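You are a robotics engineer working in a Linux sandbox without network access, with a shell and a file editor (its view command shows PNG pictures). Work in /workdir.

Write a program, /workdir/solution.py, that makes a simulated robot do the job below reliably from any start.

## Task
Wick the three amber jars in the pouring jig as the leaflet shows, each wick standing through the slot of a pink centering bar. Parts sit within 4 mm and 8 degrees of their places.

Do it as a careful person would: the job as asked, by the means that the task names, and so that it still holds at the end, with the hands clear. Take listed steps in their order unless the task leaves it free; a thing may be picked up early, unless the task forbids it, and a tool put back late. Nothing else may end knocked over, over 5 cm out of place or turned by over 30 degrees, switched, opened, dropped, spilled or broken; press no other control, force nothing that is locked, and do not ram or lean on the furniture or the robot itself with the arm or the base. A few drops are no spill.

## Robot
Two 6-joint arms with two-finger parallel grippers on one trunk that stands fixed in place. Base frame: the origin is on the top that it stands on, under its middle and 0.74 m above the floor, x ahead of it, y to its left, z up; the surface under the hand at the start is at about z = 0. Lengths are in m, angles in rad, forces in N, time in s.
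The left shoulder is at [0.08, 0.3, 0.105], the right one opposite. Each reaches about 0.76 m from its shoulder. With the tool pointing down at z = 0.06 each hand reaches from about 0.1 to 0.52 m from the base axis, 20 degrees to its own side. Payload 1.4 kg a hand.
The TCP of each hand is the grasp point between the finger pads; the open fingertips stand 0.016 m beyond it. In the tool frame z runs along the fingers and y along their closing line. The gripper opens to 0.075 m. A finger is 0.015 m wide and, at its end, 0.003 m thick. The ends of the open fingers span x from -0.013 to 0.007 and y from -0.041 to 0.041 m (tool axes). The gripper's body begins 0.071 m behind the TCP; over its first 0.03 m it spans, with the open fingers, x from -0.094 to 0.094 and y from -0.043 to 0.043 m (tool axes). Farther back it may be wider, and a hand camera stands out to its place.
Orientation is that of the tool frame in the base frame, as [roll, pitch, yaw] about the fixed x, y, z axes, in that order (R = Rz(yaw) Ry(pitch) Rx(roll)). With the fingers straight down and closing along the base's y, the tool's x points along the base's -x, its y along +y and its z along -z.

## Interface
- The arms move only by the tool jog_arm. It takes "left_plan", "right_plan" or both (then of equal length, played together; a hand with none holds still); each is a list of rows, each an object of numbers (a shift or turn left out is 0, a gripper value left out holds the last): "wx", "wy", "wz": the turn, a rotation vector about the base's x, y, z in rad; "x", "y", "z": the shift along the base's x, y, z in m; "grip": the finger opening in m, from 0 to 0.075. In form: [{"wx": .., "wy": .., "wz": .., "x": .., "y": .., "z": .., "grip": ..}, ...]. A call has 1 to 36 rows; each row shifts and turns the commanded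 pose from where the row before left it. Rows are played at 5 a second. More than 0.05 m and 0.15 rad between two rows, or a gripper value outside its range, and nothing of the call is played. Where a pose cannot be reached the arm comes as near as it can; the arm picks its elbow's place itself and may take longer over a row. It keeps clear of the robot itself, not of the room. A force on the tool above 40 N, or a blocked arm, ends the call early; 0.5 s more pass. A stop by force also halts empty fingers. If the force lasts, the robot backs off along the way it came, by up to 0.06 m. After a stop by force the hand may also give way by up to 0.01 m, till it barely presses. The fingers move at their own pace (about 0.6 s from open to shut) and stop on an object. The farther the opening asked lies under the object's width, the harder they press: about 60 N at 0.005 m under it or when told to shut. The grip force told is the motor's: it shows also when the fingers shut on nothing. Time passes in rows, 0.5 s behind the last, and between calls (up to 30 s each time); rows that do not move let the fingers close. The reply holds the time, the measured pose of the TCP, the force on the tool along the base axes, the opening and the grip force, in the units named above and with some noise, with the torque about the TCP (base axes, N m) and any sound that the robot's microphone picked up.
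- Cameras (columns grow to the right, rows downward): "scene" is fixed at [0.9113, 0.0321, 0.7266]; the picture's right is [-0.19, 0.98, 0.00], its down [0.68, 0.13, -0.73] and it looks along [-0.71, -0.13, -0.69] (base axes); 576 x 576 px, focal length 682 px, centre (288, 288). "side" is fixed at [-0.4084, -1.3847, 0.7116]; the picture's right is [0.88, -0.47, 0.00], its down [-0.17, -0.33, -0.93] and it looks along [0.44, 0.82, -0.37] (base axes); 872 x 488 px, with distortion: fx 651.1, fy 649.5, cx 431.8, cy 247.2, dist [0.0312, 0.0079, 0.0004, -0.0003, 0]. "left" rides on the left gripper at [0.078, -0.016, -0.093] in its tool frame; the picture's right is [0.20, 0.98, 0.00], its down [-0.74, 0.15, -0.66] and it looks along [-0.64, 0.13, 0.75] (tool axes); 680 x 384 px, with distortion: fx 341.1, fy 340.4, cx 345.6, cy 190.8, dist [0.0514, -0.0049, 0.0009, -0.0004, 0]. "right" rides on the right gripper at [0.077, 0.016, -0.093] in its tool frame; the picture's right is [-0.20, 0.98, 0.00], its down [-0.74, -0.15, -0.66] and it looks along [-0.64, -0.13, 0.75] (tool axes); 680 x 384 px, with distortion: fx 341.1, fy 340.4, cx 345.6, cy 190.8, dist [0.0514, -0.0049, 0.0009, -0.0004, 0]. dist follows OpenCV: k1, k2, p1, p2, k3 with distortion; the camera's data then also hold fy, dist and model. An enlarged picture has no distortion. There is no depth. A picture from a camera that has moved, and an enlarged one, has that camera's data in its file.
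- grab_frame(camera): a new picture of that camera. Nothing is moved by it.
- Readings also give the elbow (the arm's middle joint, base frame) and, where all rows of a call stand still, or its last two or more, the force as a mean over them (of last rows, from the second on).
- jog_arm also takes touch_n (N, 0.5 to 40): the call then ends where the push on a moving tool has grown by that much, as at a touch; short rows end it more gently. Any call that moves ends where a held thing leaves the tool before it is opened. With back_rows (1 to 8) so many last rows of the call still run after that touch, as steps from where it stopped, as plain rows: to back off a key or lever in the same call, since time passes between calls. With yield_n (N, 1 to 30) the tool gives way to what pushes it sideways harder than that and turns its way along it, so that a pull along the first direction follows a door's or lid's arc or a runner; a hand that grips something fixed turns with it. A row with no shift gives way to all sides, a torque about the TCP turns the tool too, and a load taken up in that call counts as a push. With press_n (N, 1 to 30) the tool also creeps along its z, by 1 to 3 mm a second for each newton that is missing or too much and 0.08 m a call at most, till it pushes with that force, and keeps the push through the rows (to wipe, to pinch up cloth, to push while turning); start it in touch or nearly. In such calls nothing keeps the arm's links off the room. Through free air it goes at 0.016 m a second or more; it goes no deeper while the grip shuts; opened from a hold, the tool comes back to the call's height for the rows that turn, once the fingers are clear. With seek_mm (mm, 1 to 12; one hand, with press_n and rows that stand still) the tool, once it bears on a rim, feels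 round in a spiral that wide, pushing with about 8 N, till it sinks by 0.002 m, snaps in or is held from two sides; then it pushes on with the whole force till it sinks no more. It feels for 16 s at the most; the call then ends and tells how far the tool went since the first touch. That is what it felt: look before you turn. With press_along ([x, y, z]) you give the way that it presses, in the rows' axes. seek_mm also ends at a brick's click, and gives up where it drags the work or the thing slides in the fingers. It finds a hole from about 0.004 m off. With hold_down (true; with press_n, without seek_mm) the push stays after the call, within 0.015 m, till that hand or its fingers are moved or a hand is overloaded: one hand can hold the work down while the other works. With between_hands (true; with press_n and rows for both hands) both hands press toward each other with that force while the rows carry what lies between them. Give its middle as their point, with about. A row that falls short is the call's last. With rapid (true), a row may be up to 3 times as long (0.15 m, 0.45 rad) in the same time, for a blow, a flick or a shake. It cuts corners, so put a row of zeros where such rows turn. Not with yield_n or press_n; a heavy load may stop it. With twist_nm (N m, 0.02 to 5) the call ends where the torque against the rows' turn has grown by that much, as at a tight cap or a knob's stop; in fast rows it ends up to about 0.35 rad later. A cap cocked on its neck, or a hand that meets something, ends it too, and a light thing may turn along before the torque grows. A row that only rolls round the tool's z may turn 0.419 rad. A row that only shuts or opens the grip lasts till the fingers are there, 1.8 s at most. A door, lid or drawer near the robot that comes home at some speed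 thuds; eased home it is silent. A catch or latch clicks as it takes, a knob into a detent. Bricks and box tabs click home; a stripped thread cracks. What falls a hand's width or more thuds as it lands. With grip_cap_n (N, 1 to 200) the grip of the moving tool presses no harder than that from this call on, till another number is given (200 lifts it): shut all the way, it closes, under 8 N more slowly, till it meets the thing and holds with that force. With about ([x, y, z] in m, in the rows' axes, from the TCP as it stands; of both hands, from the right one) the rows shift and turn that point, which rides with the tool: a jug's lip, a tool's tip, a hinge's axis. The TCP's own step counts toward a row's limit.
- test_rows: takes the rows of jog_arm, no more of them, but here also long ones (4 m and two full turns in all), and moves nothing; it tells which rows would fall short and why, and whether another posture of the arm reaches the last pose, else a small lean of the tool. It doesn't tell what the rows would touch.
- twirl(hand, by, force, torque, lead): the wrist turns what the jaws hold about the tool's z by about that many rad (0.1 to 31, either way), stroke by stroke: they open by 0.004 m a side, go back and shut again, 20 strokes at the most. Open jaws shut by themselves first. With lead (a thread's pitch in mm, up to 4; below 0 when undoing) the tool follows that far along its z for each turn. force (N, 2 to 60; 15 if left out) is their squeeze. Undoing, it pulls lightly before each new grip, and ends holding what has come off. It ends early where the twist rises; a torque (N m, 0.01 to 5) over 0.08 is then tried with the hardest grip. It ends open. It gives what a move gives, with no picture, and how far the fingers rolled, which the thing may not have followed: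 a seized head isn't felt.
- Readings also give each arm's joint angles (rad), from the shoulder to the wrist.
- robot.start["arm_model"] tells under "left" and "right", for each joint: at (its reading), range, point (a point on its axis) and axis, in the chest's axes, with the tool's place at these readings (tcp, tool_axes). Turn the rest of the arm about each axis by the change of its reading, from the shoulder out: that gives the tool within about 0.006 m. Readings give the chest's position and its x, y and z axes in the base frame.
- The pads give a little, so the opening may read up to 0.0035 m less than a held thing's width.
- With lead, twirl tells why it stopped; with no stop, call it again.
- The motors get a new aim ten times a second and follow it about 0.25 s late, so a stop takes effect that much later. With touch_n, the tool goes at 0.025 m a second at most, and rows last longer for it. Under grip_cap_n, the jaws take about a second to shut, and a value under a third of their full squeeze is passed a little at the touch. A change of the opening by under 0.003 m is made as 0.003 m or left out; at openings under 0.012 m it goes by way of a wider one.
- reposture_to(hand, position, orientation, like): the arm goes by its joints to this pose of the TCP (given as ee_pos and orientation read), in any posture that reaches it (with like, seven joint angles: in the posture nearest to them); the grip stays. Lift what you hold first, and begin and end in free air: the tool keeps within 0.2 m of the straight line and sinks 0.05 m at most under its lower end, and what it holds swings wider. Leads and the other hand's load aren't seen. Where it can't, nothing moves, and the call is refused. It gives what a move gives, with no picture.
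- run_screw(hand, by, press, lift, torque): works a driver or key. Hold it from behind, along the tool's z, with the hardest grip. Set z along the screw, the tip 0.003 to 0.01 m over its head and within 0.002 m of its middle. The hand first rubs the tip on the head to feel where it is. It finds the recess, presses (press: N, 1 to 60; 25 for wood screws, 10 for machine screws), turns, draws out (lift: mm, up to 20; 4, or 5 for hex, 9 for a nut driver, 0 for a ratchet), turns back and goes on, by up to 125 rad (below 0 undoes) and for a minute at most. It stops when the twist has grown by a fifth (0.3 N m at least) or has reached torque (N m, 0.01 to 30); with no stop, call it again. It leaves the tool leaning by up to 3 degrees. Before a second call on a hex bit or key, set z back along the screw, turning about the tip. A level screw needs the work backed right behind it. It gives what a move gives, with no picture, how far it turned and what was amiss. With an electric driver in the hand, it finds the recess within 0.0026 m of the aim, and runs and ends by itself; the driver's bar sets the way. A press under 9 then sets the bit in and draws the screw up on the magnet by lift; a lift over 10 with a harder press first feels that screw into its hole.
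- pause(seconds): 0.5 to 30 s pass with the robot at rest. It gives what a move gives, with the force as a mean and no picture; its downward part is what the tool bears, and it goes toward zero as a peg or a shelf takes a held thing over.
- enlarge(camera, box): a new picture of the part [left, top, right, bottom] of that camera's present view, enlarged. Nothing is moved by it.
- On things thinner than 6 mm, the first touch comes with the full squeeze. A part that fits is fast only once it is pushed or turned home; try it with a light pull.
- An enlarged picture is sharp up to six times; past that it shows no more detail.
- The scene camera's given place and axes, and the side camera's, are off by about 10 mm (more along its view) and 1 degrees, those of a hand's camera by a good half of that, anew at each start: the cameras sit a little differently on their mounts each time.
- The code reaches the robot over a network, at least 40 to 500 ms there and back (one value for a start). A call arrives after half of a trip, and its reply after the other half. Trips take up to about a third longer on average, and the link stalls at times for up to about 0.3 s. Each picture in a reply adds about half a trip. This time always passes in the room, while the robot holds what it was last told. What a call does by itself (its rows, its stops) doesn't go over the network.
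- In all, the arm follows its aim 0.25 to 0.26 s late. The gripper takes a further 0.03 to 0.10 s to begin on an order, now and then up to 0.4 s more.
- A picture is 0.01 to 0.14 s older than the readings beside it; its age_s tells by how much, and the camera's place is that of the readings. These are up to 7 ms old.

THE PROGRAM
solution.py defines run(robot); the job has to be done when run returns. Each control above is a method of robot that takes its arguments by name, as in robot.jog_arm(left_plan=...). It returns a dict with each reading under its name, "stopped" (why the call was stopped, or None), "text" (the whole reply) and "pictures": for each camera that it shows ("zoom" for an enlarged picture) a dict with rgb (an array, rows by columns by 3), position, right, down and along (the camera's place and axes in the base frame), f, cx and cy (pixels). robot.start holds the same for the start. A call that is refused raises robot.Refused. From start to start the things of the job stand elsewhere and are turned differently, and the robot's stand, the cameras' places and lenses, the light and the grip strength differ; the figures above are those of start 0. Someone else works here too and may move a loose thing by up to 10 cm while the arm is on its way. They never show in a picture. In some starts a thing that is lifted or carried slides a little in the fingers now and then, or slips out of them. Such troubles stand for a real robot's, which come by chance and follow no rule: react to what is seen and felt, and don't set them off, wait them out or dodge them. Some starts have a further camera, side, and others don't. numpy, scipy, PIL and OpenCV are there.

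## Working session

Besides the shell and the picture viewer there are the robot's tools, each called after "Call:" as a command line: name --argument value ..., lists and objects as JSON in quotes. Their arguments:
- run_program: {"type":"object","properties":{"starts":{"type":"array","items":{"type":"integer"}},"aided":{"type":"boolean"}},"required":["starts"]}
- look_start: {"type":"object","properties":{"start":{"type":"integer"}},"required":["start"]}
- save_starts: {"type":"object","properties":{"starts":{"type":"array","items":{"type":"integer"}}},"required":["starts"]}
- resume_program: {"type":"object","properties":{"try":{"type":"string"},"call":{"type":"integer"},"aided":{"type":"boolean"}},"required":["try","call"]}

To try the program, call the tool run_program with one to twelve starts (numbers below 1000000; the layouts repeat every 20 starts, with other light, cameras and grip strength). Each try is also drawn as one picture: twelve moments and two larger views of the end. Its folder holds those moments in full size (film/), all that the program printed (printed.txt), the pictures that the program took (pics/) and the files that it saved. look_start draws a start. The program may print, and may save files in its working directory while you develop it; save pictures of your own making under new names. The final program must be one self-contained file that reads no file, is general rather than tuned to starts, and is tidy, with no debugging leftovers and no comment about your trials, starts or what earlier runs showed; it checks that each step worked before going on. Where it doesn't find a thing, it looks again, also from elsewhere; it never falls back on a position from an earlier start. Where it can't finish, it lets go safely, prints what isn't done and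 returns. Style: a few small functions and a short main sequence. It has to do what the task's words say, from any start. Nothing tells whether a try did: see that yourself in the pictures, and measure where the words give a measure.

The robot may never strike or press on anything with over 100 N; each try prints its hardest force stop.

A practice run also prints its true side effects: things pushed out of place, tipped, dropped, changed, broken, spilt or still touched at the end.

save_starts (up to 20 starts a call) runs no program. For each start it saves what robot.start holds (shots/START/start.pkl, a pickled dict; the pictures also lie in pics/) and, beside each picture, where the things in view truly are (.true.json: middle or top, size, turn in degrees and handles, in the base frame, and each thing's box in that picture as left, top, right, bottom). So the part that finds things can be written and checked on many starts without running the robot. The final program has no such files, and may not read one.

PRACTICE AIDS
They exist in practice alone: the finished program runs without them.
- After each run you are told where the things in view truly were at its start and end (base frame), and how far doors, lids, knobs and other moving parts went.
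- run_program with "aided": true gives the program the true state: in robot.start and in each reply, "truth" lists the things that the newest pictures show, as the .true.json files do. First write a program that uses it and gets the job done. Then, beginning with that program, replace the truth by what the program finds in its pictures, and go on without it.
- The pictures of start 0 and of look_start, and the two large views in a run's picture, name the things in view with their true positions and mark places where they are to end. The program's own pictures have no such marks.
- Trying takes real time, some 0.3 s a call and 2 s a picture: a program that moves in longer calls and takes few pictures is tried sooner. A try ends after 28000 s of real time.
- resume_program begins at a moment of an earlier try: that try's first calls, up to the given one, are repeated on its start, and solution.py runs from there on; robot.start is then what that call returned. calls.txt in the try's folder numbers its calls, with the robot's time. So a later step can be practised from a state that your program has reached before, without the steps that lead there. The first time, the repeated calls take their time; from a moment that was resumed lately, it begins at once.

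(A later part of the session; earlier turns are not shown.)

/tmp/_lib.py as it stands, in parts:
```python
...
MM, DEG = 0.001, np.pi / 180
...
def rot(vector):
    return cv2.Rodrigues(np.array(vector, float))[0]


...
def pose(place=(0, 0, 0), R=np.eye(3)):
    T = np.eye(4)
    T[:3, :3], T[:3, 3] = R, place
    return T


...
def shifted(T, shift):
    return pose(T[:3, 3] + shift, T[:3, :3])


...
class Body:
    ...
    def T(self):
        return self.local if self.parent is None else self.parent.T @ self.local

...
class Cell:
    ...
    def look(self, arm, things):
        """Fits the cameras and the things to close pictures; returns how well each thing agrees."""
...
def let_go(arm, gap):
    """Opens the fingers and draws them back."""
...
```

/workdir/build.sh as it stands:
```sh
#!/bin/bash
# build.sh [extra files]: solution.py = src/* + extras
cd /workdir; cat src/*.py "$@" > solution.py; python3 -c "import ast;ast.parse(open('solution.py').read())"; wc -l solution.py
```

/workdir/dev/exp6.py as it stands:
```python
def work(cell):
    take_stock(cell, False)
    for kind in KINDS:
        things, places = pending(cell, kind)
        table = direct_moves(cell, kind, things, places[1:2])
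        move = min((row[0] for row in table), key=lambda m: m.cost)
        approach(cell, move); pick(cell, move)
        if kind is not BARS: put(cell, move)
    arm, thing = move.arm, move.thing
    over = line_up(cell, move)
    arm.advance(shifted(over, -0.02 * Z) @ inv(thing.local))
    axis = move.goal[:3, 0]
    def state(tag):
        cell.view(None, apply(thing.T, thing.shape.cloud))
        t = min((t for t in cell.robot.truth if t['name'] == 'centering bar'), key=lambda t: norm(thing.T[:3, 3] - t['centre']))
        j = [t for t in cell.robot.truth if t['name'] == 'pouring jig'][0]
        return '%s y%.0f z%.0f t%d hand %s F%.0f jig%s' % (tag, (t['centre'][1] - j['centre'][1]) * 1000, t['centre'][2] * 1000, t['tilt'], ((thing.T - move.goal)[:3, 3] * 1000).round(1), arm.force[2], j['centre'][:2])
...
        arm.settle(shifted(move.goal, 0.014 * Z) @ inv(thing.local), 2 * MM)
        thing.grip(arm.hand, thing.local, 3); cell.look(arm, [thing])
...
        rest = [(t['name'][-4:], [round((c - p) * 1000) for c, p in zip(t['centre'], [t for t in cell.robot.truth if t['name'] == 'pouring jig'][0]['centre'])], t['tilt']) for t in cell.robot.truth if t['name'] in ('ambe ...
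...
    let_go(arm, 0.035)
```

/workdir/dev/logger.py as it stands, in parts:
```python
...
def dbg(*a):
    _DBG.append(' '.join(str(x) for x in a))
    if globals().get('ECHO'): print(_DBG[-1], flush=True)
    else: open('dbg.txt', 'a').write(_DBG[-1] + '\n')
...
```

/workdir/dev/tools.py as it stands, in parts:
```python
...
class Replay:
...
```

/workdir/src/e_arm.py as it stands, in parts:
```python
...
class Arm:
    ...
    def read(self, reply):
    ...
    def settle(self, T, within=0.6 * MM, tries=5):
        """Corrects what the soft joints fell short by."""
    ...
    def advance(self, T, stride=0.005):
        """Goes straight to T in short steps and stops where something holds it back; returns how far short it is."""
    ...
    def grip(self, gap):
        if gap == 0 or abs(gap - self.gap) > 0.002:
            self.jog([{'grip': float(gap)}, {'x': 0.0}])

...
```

```bash
cd /workdir; grep -h "EXP\|TROUBLE\|STOP" runs/014_*/dbg.txt | sed 's/jig\[[^]]*\]//' | cut -c1-300
```

```text
EXP seek 1.5: y3 z86 t1 hand [-0.   2.2  3.9] F9  | after y2 z81 t1 hand [-1.8  2.1 -0.7] F6 jig[0.28, 0.03] chest axes: [[1.0, 0.0, 0.0001], [0.0, 1.0, 0.0], [-0.0001, 0.0, 1.0]]
EXP seek -1.5: y-3 z86 t0 hand [ 0.4 -3.   3.8] F11  | after y-3 z86 t0 hand [ 1.  -3.8  4. ] F10 jig[0.28, 0.03] chest axes: [[1.0, 0.0, 0.0001], [0.0, 1.0, 0.0], [-0.0001, 0.0, 1.0]]
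EXP seek 3.0: y5 z86 t1 hand [0.6 3.9 3.4] F10  | after y5 z85 t2 hand [0.2 4.5 3.4] F9 jig[0.28, 0.03] chest axes: [[1.0, 0.0, 0.0001], [0.0, 1.0, 0.0], [-0.0001, 0.0, 1.0]]
EXP seek -3.0: y-4 z86 t0 hand [ 0.2 -4.3  3.8] F12  | after y-4 z86 t0 hand [ 1.8 -5.2  4.1] F7 jig[0.28, 0.03] chest axes: [[1.0, 0.0, 0.0001], [0.0, 1.0, 0.0], [-0.0001, 0.0, 1.0]]
EXP wiggle4 1.5: y3 z86 t1 hand [0.2 1.8 3.4] F8  | after y3 z86 t1 hand [-0.3  2.7  3.3] F3 jig[0.28, 0.03] 
EXP wiggle4 -1.5: y-3 z86 t1 hand [-0.9 -2.9  3.8] F14  | after y-4 z86 t1 hand [ 0.2 -4.7  3.4] F8 jig[0.28, 0.03] 
EXP wiggle4 3.0: y5 z86 t1 hand [0.3 4.9 3.1] F13  | after y5 z86 t1 hand [0.7 4.8 3. ] F9 jig[0.28, 0.03] 
EXP wiggle4 -3.0: y-4 z86 t0 hand [-0.7 -3.9  3.6] F12  | after y-4 z86 t0 hand [-0.9 -3.6  3.6] F7 jig[0.28, 0.03] 
EXP wiggle6 1.5: y4 z86 t1 hand [0.2 2.2 2.6] F11  | after y4 z85 t2 hand [0.4 3.  2.1] F8 jig[0.28, 0.03] 
EXP wiggle6 -1.5: y0 z86 t0 hand [-0.  -0.9  4.7] F8  | after y-2 z86 t0 hand [-0.6 -2.3  4.2] F6 jig[0.28, 0.03] 
EXP wiggle6 3.0: y5 z86 t0 hand [0.4 3.5 3.5] F8  | after y5 z86 t1 hand [-0.2  4.3  3.5] F6 jig[0.28, 0.03] 
EXP wiggle6 -3.0: y-3 z86 t0 hand [ 0.1 -3.7  4.1] F11  | after y-3 z86 t0 hand [ 0.1 -3.2  4.2] F8 jig[0.28, 0.03] 
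EXP seek 1.5: y5 z85 t2 hand [-0.1  4.4  3.3] F13  | after y5 z85 t2 hand [0.4 3.9 4. ] F8 jig[0.23, -0.02] chest axes: [[1.0, 0.0, 0.0001], [0.0, 1.0, 0.0], [-0.0001, 0.0, 1.0]]
EXP seek -1.5: y-1 z86 t1 hand [ 0.4 -1.9  4.5] F8  | after y0 z82 t3 hand [-4.9  0.7  0.2] F6 jig[0.23, -0.02] chest axes: [[1.0, 0.0, 0.0], [0.0, 1.0, 0.0], [0.0, 0.0, 1.0]]
EXP seek 3.0: y5 z86 t1 hand [-0.2  5.1  3.5] F13  | after y5 z85 t2 hand [-0.1  4.8  3.6] F9 jig[0.23, -0.02] chest axes: [[1.0, 0.0, 0.0001], [0.0, 1.0, 0.0], [-0.0001, 0.0, 1.0]]
EXP seek -3.0: y-3 z86 t1 hand [-0.4 -3.7  4. ] F14  | after y-2 z86 t1 hand [ 1.  -3.1  4.7] F9 jig[0.23, -0.02] chest axes: [[1.0, 0.0, 0.0001], [0.0, 1.0, 0.0], [-0.0001, 0.0, 1.0]]
EXP wiggle4 1.5: y5 z85 t2 hand [-0.   4.6  3.2] F14  | after y6 z85 t2 hand [0.1 5.  3. ] F12 jig[0.23, -0.02] 
EXP wiggle4 -1.5: y-2 z86 t1 hand [-0.1 -2.2  3.8] F15  | after y-1 z86 t1 hand [ 0.3 -2.2  3.6] F15 jig[0.23, -0.02] 
EXP wiggle4 3.0: y8 z85 t2 hand [0.4 5.5 3.1] F14  | after y8 z85 t2 hand [-0.3  6.5  3.2] F10 jig[0.23, -0.02] 
EXP wiggle4 -3.0: y-3 z86 t1 hand [-1.3 -3.3  3.8] F16  | after y-3 z86 t1 hand [-0.8 -3.1  3.6] F16 jig[0.23, -0.02] 
EXP wiggle6 1.5: y6 z85 t2 hand [-0.5  5.3  3.6] F11  | after y6 z85 t2 hand [-0.3  5.3  3.4] F6 jig[0.23, -0.02] 
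EXP wiggle6 -1.5: y-1 z86 t0 hand [-0.9 -1.8  4.9] F7  | after y-1 z86 t1 hand [-1.2 -1.5  5.1] F2 jig[0.23, -0.02] 
EXP wiggle6 3.0: y8 z85 t2 hand [0.1 6.2 3.6] F11  | after y7 z85 t2 hand [-0.4  6.4  3.1] F11 jig[0.23, -0.02] 
EXP wiggle6 -3.0: y-2 z86 t1 hand [ 0.5 -3.1  4.4] F11  | after y-2 z86 t1 hand [-0.4 -2.3  4.8] F9 jig[0.23, -0.02] 
```

```bash
cd /workdir
python3 - <<'E'
s=open('dev/exp6.py').read()
a=s.index("    for method in"); b=s.index("    arm.settle(shifted(move.goal, 0.014 * Z) @ inv(thing.local), 2 * MM)\n    arm.advance(move.goal")
s=s[:a]+'''    for off in (0, 1, -1, 1.5, -1.5, 0, 2.2, -2.2, 1, -1, 0):
        arm.settle(shifted(move.goal, 0.014 * Z) @ inv(thing.local), 2 * MM)
        thing.grip(arm.hand, thing.local, 3); cell.look(arm, [thing])
        goal = shifted(move.goal, off * MM * axis); o = []
        for along, up, tilt in ((2, 11, -7), (2, 5.2, -7), (-1.3, 5.2, -7), (-1.3, 0, 0)):
            o.append(round(1000 * arm.advance(goal @ pose((along * MM, 0, up * MM), rot(tilt * DEG * Y)) @ inv(thing.local), 0.004), 1))
        a = state('%.1f:' % off)
        rest = [(t['name'][-4:], [round((c - p) * 1000) for c, p in zip(t['centre'], [t for t in cell.robot.truth if t['name'] == 'pouring jig'][0]['centre'])], t['tilt']) for t in cell.robot.truth if t['name'] in ('amber jar', 'wooden wick') and norm(thing.T[:2, 3] - t['centre'][:2]) < 0.05]
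        dbg('EXP', a, [float(x) for x in o], arm.force, rest)
    let_go(arm, 0.035)
'''
open('dev/exp6.py','w').write(s)
E
./build.sh dev/logger.py dev/exp6.py dev/recorder.py
```

```text
1546 solution.py
```

Call:
run_program --starts '[9,12]' --aided true

```text
start 9: the program ran to its end; ended at 331 s after 294 calls; force stops 0; side effects: none; picture: runs/015_start9/film.png
truly, at the start (base frame, m): amber jar middle [0.266, 0.229, 0.042], turned -90.0 degrees; wooden wick middle [0.345, 0.015, 0.058], turned -82.0 degrees; centering bar middle [0.23, -0.22, 0.02], turned -87.0 degrees; amber jar middle [0.327, 0.112, 0.042], turned -120.0 degrees; wooden wick middle [0.345, -0.045, 0.058], turned -100.0 degrees; centering bar middle [0.169, -0.225, 0.02], turned 105.0 degrees; amber jar middle [0.327, -0.18, 0.042], turned 103.0 degrees; wooden wick middle [0.345, -0.105, 0.058], turned -87.0 degrees; centering bar middle [0.386, -0.056, 0.02], turned -95.0 degrees; yellow tea towel middle [0.313, -0.442, 0.008], its own corners [[0.161, -0.397, 0.001], [0.163, -0.528, 0.001], [0.208, -0.487, 0.006], [0.374, -0.334, 0.001]], 35% lying open; wicking board middle [0.305, -0.02, 0.01], turned -90.0 degrees; leaflet middle [0.581, -0.026, 0.133], turned -89.0 degrees; pouring jig middle [0.23, -0.02, 0.023], turned -90.0 degrees
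truly, at the end (base frame, m): amber jar middle [0.23, -0.021, 0.048], turned -125.0 degrees; wooden wick middle [0.345, 0.015, 0.058], turned -82.0 degrees; centering bar middle [0.23, -0.22, 0.02], turned -87.0 degrees; amber jar middle [0.327, 0.112, 0.042], turned -120.0 degrees; wooden wick middle [0.345, -0.045, 0.058], turned -100.0 degrees; centering bar middle [0.23, -0.021, 0.081], turned 91.0 degrees; amber jar middle [0.327, -0.18, 0.042], turned 103.0 degrees; wooden wick middle [0.23, -0.02, 0.07], turned -90.0 degrees; centering bar middle [0.386, -0.056, 0.02], turned -95.0 degrees; yellow tea towel middle [0.313, -0.442, 0.008], its own corners [[0.161, -0.397, 0.001], [0.163, -0.528, 0.001], [0.208, -0.487, 0.006], [0.374, -0.334, 0.001]], 35% lying open; wicking board middle [0.305, -0.02, 0.01], turned -90.0 degrees; leaflet middle [0.581, -0.026, 0.133], turned -89.0 degrees; pouring jig middle [0.23, -0.02, 0.023], turned -90.0 degrees
Not done: 2 of the 3 jars not in place.
Not done: 3 of the 3 wicks not in place.
Not done: 2 of the 3 bars not in place.
cpu 51 s, calls 294, pictures 83

start 12: the program ran to its end; ended at 392 s after 307 calls; force stops 1, the hardest at 40 N; side effects: none; picture: runs/015_start12/film.png
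truly, at the start (base frame, m): amber jar middle [0.316, 0.278, 0.042], turned 72.0 degrees; wooden wick middle [0.395, 0.065, 0.058], turned -82.0 degrees; centering bar middle [0.255, -0.237, 0.008], turned -179.0 degrees; amber jar middle [0.37, 0.185, 0.042], turned -177.0 degrees; wooden wick middle [0.395, 0.005, 0.058], turned -100.0 degrees; centering bar middle [0.34, -0.237, 0.015], turned -60.0 degrees; amber jar middle [0.472, 0.141, 0.042], turned -144.0 degrees; wooden wick middle [0.395, -0.055, 0.058], turned -87.0 degrees; centering bar middle [0.435, -0.2, 0.02], turned 39.0 degrees; yellow tea towel middle [0.363, -0.392, 0.008], its own corners [[0.211, -0.347, 0.001], [0.213, -0.478, 0.001], [0.258, -0.437, 0.006], [0.424, -0.284, 0.001]], 35% lying open; wicking board middle [0.355, 0.03, 0.01], turned -90.0 degrees; pouring jig middle [0.28, 0.03, 0.023], turned -90.0 degrees; leaflet middle [0.625, 0.03, 0.133], turned -90.0 degrees
truly, at the end (base frame, m): amber jar middle [0.28, 0.029, 0.048], turned 38.0 degrees; wooden wick middle [0.28, 0.032, 0.069], turned -90.0 degrees; centering bar middle [0.255, -0.237, 0.008], turned -179.0 degrees; amber jar middle [0.37, 0.185, 0.042], turned -177.0 degrees; wooden wick middle [0.395, 0.005, 0.058], turned -100.0 degrees; centering bar middle [0.281, 0.031, 0.084], turned 90.0 degrees; amber jar middle [0.472, 0.141, 0.042], turned -144.0 degrees; wooden wick middle [0.395, -0.055, 0.058], turned -87.0 degrees; centering bar middle [0.435, -0.2, 0.02], turned 39.0 degrees; yellow tea towel middle [0.363, -0.392, 0.008], its own corners [[0.211, -0.347, 0.001], [0.213, -0.478, 0.001], [0.258, -0.437, 0.006], [0.424, -0.284, 0.001]], 35% lying open; wicking board middle [0.355, 0.03, 0.01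], turned -90.0 degrees; leaflet middle [0.625, 0.03, 0.133], turned -90.0 degrees; pouring jig middle [0.28, 0.03, 0.023], turned -90.0 degrees
Not done: 2 of the 3 jars not in place.
Not done: 2 of the 3 wicks not in place.
Not done: 3 of the 3 bars not in place.
cpu 54 s, calls 307, pictures 112
```

```bash
cd /workdir; grep -h "EXP\|TROUBLE\|STOP" runs/015_*/dbg.txt | sed 's/jig\[[^]]*\]//' | cut -c1-300
```

```text
#142   STOPPED stopped in row 1 (right hand): the force on the tool passed its limit at 40 N (the readings are from after the stop); the commanded pose is now the measured one
EXP 0.0: y0 z81 t0 hand [ 0.  -0.4 -0.1] F-1  [-0.9, -0.3, 0.2, -0.3] [-1.2 -2.1 -1. ] [(' jar', [1, 0, 25], 0), ('wick', [1, 1, 46], 0)]
EXP 1.0: y0 z81 t0 hand [ 0.3  0.2 -0.3] F-2  [-0.0, 0.5, 0.1, -0.4] [-1.7 -1.3 -1.8] [(' jar', [1, 0, 25], 0), ('wick', [0, 2, 46], 2)]
EXP -1.0: y0 z81 t0 hand [ 0.1 -1.   0.2] F-1  [-0.1, -0.4, 0.3, 0.1] [-1.2 -1.7 -0.8] [(' jar', [1, 0, 25], 0), ('wick', [0, 1, 46], 2)]
EXP 1.5: y3 z86 t1 hand [0.  2.5 3.7] F7  [-0.1, -0.3, 0.2, 2.9] [-0.4 -3.2  6.9] [(' jar', [1, 1, 26], 1), ('wick', [0, 4, 47], 1)]
EXP -1.5: y-1 z81 t1 hand [-0.  -2.   0.2] F-1  [-0.8, -1.0, -0.2, 0.1] [-1.1 -1.9 -0.6] [(' jar', [1, -1, 25], 1), ('wick', [0, 0, 47], 3)]
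EXP 0.0: y-1 z81 t0 hand [-0.4 -1.3  0.2] F-1  [0.1, 0.2, -0.0, 0.1] [-1.9 -2.9 -1.1] [(' jar', [1, -1, 25], 0), ('wick', [0, 0, 46], 2)]
EXP 2.2: y3 z86 t1 hand [1.3 2.7 3.7] F6  [-0.5, 0.6, -0.2, 2.8] [-0.4 -2.6  6.4] [(' jar', [1, 0, 26], 1), ('wick', [1, 4, 47], 1)]
EXP -2.2: y-1 z81 t0 hand [ 0.3 -2.1 -0.3] F-1  [-0.4, -0.4, -0.1, -0.8] [-1.8 -1.4 -0.7] [(' jar', [0, -1, 25], 0), ('wick', [0, 0, 47], 4)]
EXP 1.0: y2 z86 t1 hand [-0.2  1.1  3.6] F7  [-1.0, -0.5, 0.3, 3.0] [-0.9 -2.2  6.6] [(' jar', [0, 0, 25], 0), ('wick', [0, 3, 46], 1)]
EXP -1.0: y-1 z81 t0 hand [ 0.8 -1.4 -0.2] F-2  [-0.6, -0.8, -0.3, -0.4] [-1.3 -1.9 -1.8] [(' jar', [0, -1, 25], 0), ('wick', [0, 1, 47], 3)]
EXP 0.0: y1 z86 t1 hand [0.  0.4 3.6] F7  [-1.3, 0.2, 0.4, 3.2] [-1.1 -2.7  6.7] [(' jar', [0, 0, 25], 0), ('wick', [0, 2, 46], 1)]
EXP 0.0: y3 z85 t2 hand [0.8 2.7 3.3] F7  [0.2, 0.2, 0.3, 2.5] [-1.2 -2.3  7.2] [(' jar', [0, 1, 26], 3), ('wick', [1, 3, 47], 3)]
EXP 1.0: y5 z85 t2 hand [0.7 3.8 4. ] F8  [-0.3, -0.8, 0.6, 3.2] [-0.3 -1.8  7.8] [(' jar', [0, 2, 26], 3), ('wick', [0, 5, 47], 2)]
EXP -1.0: y-1 z81 t1 hand [ 0.1 -1.2  0.1] F0  [0.4, -0.3, 0.5, -0.0] [-1.5 -1.2  0.3] [(' jar', [0, -1, 25], 0), ('wick', [0, 0, 46], 2)]
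EXP 1.5: y5 z85 t2 hand [0.2 3.8 3.4] F12  [0.1, -0.1, -0.1, 2.5] [-2.  -2.1 11.9] [(' jar', [0, 1, 26], 3), ('wick', [0, 5, 47], 1)]
EXP -1.5: y3 z85 t2 hand [1.6 2.2 3.2] F7  [-0.0, -1.1, 0.3, 3.1] [ 0.  -1.9  7.2] [(' jar', [1, 1, 26], 4), ('wick', [1, 4, 48], 1)]
EXP 0.0: y-1 z81 t1 hand [ 0.2 -1.6  0.2] F-0  [0.3, -0.3, -0.1, 0.3] [-0.6 -1.4 -0.2] [(' jar', [0, -1, 25], 0), ('wick', [0, 0, 47], 4)]
EXP 2.2: y7 z85 t2 hand [0.7 5.7 3.7] F9  [-0.0, -0.1, 0.4, 2.7] [-0.5 -1.   8.9] [(' jar', [0, 1, 27], 4), ('wick', [0, 6, 47], 3)]
EXP -2.2: y-2 z81 t1 hand [ 0.  -1.9  0.3] F-0  [0.5, -0.1, 0.6, 0.2] [-1.  -1.1 -0.2] [(' jar', [0, -1, 25], 1), ('wick', [0, 0, 47], 5)]
EXP 1.0: y5 z85 t2 hand [0.9 4.3 3.6] F7  [0.3, -0.1, 0.0, 2.6] [-0.1 -1.4  7.2] [(' jar', [0, 2, 27], 4), ('wick', [0, 5, 48], 2)]
EXP -1.0: y-1 z81 t1 hand [-0.2 -1.3  0.2] F1  [0.1, -0.0, -0.2, -0.1] [-1.2 -1.1  0.6] [(' jar', [0, -1, 25], 0), ('wick', [0, 0, 47], 4)]
EXP 0.0: y-1 z81 t0 hand [-0.1 -1.3  0.3] F-0  [0.5, 0.3, 0.3, 0.3] [-0.9 -0.9 -0.4] [(' jar', [0, -1, 25], 0), ('wick', [0, 0, 47], 3)]
```

```bash
cd /workdir/dev; export OMP_NUM_THREADS=1; grep -B8 -A6 STOPPED ../runs/015_start12/dbg.txt | cut -c1-230; python3 - <<'E'
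from tools import *
def show(run,a,b):
    R=Replay(run)
    for n in range(a,b):
        e=R.log[n]
        if e[0]!='jog_arm': continue
        k=[k for k in e[1] if 'plan' in k][0]; s=k.split('_')[0]
        print(n,'cmd',(np.sum([[r.get(c,0) for c in 'xyz'] for r in e[1][k]],0)*1000).round(1),'pos',np.array(e[2][s+'_ee_pos'])*1000,'F',e[2][s+'_contact_force'],'gap',e[2][s+'_finger_gap'])
show('015_start12',136,146)
E
```

```text
#122   grip 75.0 -> 75.1 [-0.0 -0.2 0.1|0.2 -0.2 0.2]
#123   fix True [-0.2 -0.0 0.5|-0.0 -0.0 0.0]
#124   grip 43.0 -> 42.8 [-0.2 -0.1 -0.2|-0.1 -0.0 -0.4]
#127   fix False [0.0 0.0 0.0|0.0 0.0 0.0]
#128   look hand [0.2 0.5 0.0|-0.0 0.2 -0.0] | bar 0.84 err(0.2 -0.0 0.2 y-0 t18/18 z15) d[0.8 0.0 0.4|-1.8 -0.4 -0.2]
#131 #133   settle [-0.3 -0.8 1.2|0.0 -0.0 0.3]
#133   look hand [0.2 -0.0 0.2|0.0 0.1 -0.0] | bar 0.87 err(0.2 -0.0 0.2 y-0 t18/18 z15) d[-0.0 0.0 -0.0|-0.0 -0.0 -0.1]
#136 #141   advance short -0.3 [-0.1 -0.3 0.3|-0.1 -0.2 -0.1]
#142   STOPPED stopped in row 1 (right hand): the force on the tool passed its limit at 40 N (the readings are from after the stop); the commanded pose is now the measured one
#142   grip 0.0 -> 23.5 [-0.5 2.1 -1.5|-0.2 0.2 0.1]
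#144   fix True [0.7 0.6 1.3|-0.1 0.1 0.1]
#144   look hand [0.3 -0.1 -0.1|-0.1 -0.1 0.0] | bar 0.76 err(-0.4 -1.0 0.6 y-0 t1/2 z132) held[1.6 0.1 0.0|-1.2 -0.3 -0.0] | jar 0.71 err(-0.0 0.2 -0.0 t0/0 z48) d[-0.1 0.0 -0.3|0.0 0.1 0.0] | wick 0.67 err(-0.0 -0.7 -0.3 y-4 t1/
#147 #149   settle [-0.3 -0.2 -0.1|0.0 -0.2 -0.2]
#149   look hand [0.0 -0.5 -0.7|0.1 -0.1 0.0] | bar 0.76 err(-0.4 -0.3 0.2 y0 t0/1 z133) held[1.8 0.1 -0.3|-1.5 -0.3 0.0] | jar 0.72 err(-0.1 0.2 -0.1 t0/0 z48) d[-0.0 -0.0 -0.0|0.1 0.2 -0.0] | wick 0.68 err(-0.1 -0.8 -0.4 y-5 t1/
#152 #158   advance short 0.2 [0.2 0.3 -0.3|-0.0 -0.1 0.0]
136 cmd [ 1.5  1.6 -6.8] pos [ 334.1 -247.    54.3] F [-0.1, 1.3, 0.5] gap 0.0428
137 cmd [ 1.1  1.5 -8.2] pos [ 336.3 -244.3   47.2] F [-0.2, -0.4, 0.0] gap 0.0428
138 cmd [ 0.4  0.5 -7.9] pos [ 337.1 -244.4   38.7] F [-0.4, 0.4, 1.0] gap 0.0428
139 cmd [ 1.   2.2 -6.2] pos [ 338.  -241.5   32.5] F [-0.2, -1.1, 0.5] gap 0.0428
140 cmd [ 1.5  1.  -6.9] pos [ 339.4 -240.7   25.3] F [-0.5, -0.2, 0.4] gap 0.0428
141 cmd [0. 0. 0.] pos [ 341.2 -240.5   27.2] F [1.0, -1.9, 3.9] gap 0.0235
142 cmd [-61.3 267.8 125.8] pos [278.4  26.6 152.3] F [1.4, 1.9, 2.5] gap 0.0235
```

```bash
cd /workdir && cat build.sh && wc -l src/*.py dev/*.py && cat src/a_geometry.py src/b_shapes.py
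```

```text
#!/bin/bash
# build.sh [extra files]: solution.py = src/* + extras
cd /workdir; cat src/*.py "$@" > solution.py; python3 -c "import ast;ast.parse(open('solution.py').read())"; wc -l solution.py
    61 src/a_geometry.py
    96 src/b_shapes.py
   266 src/c_vision.py
    90 src/d_chain.py
   185 src/e_arm.py
    94 src/f_kinds.py
   134 src/g_finding.py
   184 src/h_cell.py
    89 src/i_planning.py
   102 src/j_handling.py
    91 src/k_main.py
    36 dev/exp1.py
    57 dev/exp2.py
    45 dev/exp3.py
     7 dev/exp4.py
    19 dev/exp5.py
    28 dev/exp6.py
    11 dev/fake.py
    44 dev/kin.py
    99 dev/logger.py
    27 dev/recorder.py
     7 dev/resnap.py
    63 dev/snap.py
    13 dev/sum.py
    20 dev/t1.py
    21 dev/t10.py
    11 dev/t11.py
    15 dev/t12.py
     8 dev/t13.py
    13 dev/t14.py
    14 dev/t15.py
    36 dev/t16.py
    24 dev/t17.py
    13 dev/t18.py
    15 dev/t19.py
    63 dev/t2.py
    28 dev/t20.py
    34 dev/t21.py
    80 dev/t3.py
    34 dev/t4.py
    26 dev/t5.py
    34 dev/t6.py
    16 dev/t7.py
    33 dev/t8.py
    11 dev/t9.py
    88 dev/tools.py
    13 dev/trace.py
  2498 total
import itertools
from collections import namedtuple

import cv2
import numpy as np
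from numpy.linalg import inv, norm
from scipy.spatial import ConvexHull
from scipy.spatial.transform import Rotation

MM, DEG = 0.001, np.pi / 180
X, Y, Z = np.eye(3)


# ---------------------------------------------------------------- poses

def rot(vector):
    return cv2.Rodrigues(np.array(vector, float))[0]


def rotvec(R):
    return Rotation.from_matrix(R[:3, :3]).as_rotvec()


def pose(place=(0, 0, 0), R=np.eye(3)):
    T = np.eye(4)
    T[:3, :3], T[:3, 3] = R, place
    return T


def from_twist(twist):
    return pose(twist[:3], rot(twist[3:]))


def to_twist(T):
    return np.r_[T[:3, 3], rotvec(T)]


def apply(T, points):
    return np.asarray(points) @ T[:3, :3].T + T[:3, 3]


def shifted(T, shift):
    return pose(T[:3, 3] + shift, T[:3, :3])


def unit(v):
    return v / (norm(v, axis=-1, keepdims=True) + 1e-12)


def spread(mm, degrees):
    """Covariance of a twist from its standard deviations."""
    return np.diag(np.r_[np.ones(3) * mm * MM, np.ones(3) * degrees * DEG] ** 2)


def reframed(cov, T):
    """The covariance of a twist about the frame T, as seen from the frame that T is given in."""
    R = T[:3, :3]
    slopes = np.block([[R, np.cross(T[:3, 3], R.T).T], [0 * R, R]])
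    return slopes @ cov @ slopes.T


# ---------------------------------------------------------------- shapes (mm)

SHARP, ROUND, HOLE, PLAIN = range(4)


class Shape:
    """Convex solids of one colour, with points along their edges.

    An edge row holds: point, tangent, the normals of its two faces, kind.
    The last `plain` solids have no colour to go by; glass shows its colour only `rim` inside its outline.
    """

    def __init__(self, colour, solids, spacing=2.0, holes=(), plain=0, rim=0):
        self.colour, self.rim = colour, rim * MM
        self.corners = [np.array(solid, float) * MM for solid in solids]
        self.planes, rows = [], list(holes)
        for index, corners in enumerate(self.corners):
            hull = ConvexHull(corners)
            self.planes.append(np.unique(hull.equations.round(6), axis=0))
            for i, k in itertools.product(range(len(hull.simplices)), range(3)):
                j = hull.neighbors[i, k]
                n1, n2 = hull.equations[[i, j], :3]
                if i < j and n1 @ n2 < 1 - 1e-6:
                    a, b = corners[np.delete(hull.simplices[i], k)] / MM
                    kind = PLAIN if index >= len(solids) - plain else ROUND if n1 @ n2 > 0.9 else SHARP
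                    rows += edge(a, b, n1, n2, kind, spacing)
        self.edges = np.array(rows)
        self.cloud = np.unique(np.vstack([*self.corners, self.edges[::len(rows) // 120 + 1, :3]]), axis=0)
        self.middle = (self.cloud.min(0) + self.cloud.max(0)) / 2
        self.radius = norm(self.cloud - self.middle, axis=1).max()

    def distance(self, points):
        """A lower bound of each point's distance from the shape; below 0 inside it."""
        return np.min([(points @ planes[:, :3].T + planes[:, 3]).max(-1) for planes in self.planes], 0)


def edge(a, b, n1, n2, kind, spacing):
    a, b = np.array(a, float), np.array(b, float)
    count = max(1, round(norm(b - a) / spacing))
    return [np.r_[(a + (b - a) * (i + 0.5) / count) * MM, unit(b - a), n1, n2, kind] for i in range(count)]


def box(xs, ys, zs):
    return list(itertools.product(xs, ys, zs))


def ring(radius, z, count=60):
    return [(radius * np.cos(a), radius * np.sin(a), z) for a in np.arange(count) * 2 * np.pi / count]


def mouth(x, radius, z, chamfer):
    """The edges of a round, chamfered hole in a top face."""
    rows = []
    for out in np.array(ring(1, 0)):
        along, slope = np.cross(Z, out), unit(Z - out)
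        rows.append(np.r_[(x * X + radius * out + (z - chamfer) * Z) * MM, along, slope, -out, HOLE])
        rows.append(np.r_[(x * X + (radius + chamfer) * out + z * Z) * MM, along, Z, slope, ROUND])
    return rows


def slot(half_x, half_y, z):
    """The edges of an oblong hole in a face that looks along the sign of z."""
    corners = [np.array([sx * half_x, sy * half_y, z]) for sx, sy in ((1, 1), (-1, 1), (-1, -1), (1, -1))]
    return [row for a, b in zip(corners, corners[1:] + corners[:1])
            for row in edge(a, b, np.sign(z) * Z, -unit((a + b) * (X + Y)), HOLE, 1.0)]


POCKETS, BOARD_TOP, JIG_TOP = (-88, 0, 88), 0.012, 0.034
JIG = Shape('wood', [box((-135, 135), (-42, 42), (0, 22))], 3.0,
            [row for x in POCKETS for row in mouth(x, 28.7, 22, 1.6)])
BOARD = Shape('grey', [box((-250, 250), (-65, 215), (-12, 0))], 8.0)
JAR = Shape('amber', [ring(28, -30) + ring(28, 30)], 3.0, rim=3.5)
WICK = Shape('wick', [box((-0.9, 0.9), (-6.35, 6.35), (-39, 46)), box((-11, 11), (-11, 11), (-46, -45))], 1.5, plain=1)
BOSS = [(x, np.clip(y, -12, 12), z) for x, y, z in ring(24.4, -3) + ring(24, -8) if abs(y) < 12.5]
BAR = Shape('pink', [box((-38, 38), (-12, 12), (-3, 8)), BOSS], 2.0, slot(1.8, 7.4, 8) + slot(3.7, 9.4, -8))


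def finger(side):
    levels = [(13.3, 6.6, -5.3, 0, 2.8), (-13.4, 6.7, -28.1, 0.75, 7.5), (-55, 7, -66.3, 3.5, 24.7), (-78, 8, -86, 3, 26)]
    cuts = [box((near, far), (side * inner, side * outer), (z,)) for z, near, far, inner, outer in levels]
    shape = Shape('black', [a + b for a, b in zip(cuts, cuts[1:])], 1.5)
    height, steep, kind = shape.edges[:, 2], np.abs(shape.edges[:, 5]) > 0.3, shape.edges[:, 12]
    shape.edges = shape.edges[(steep | (height > 0.012)) & (height > -0.05) & (kind == SHARP)]
    return shape


FINGERS = {side: finger(side) for side in (1, -1)}
PALM = Shape('black', [box((-94, 10), (-46, 46), (-102, -71)), box((-76, -10), (-33, 33), (-200, -102)),
                       box((-120, -76), (-33, 33), (-200, -135))], 10)
CAMERA = Shape('black', [box((-15, 15), (-15, 15), (-27, 2))], 6)
LINK = Shape('white', [box((-35, 35), (-40, 40), (-35, 290))], 15)
SHOULDER = Shape('black', [ring(42, 0, 12) + ring(42, 135, 12)], 15)
TRUNK = Shape('black', [ring(55, 0, 12) + ring(55, 90, 12), box((-25, 25), (-25, 25), (90, 700))], 20)
LEAFLET = Shape('white', [box((-260, 260), (238, 450), (-12,)) + box((-260, 260), (365, 390), (255,))], 20)
```

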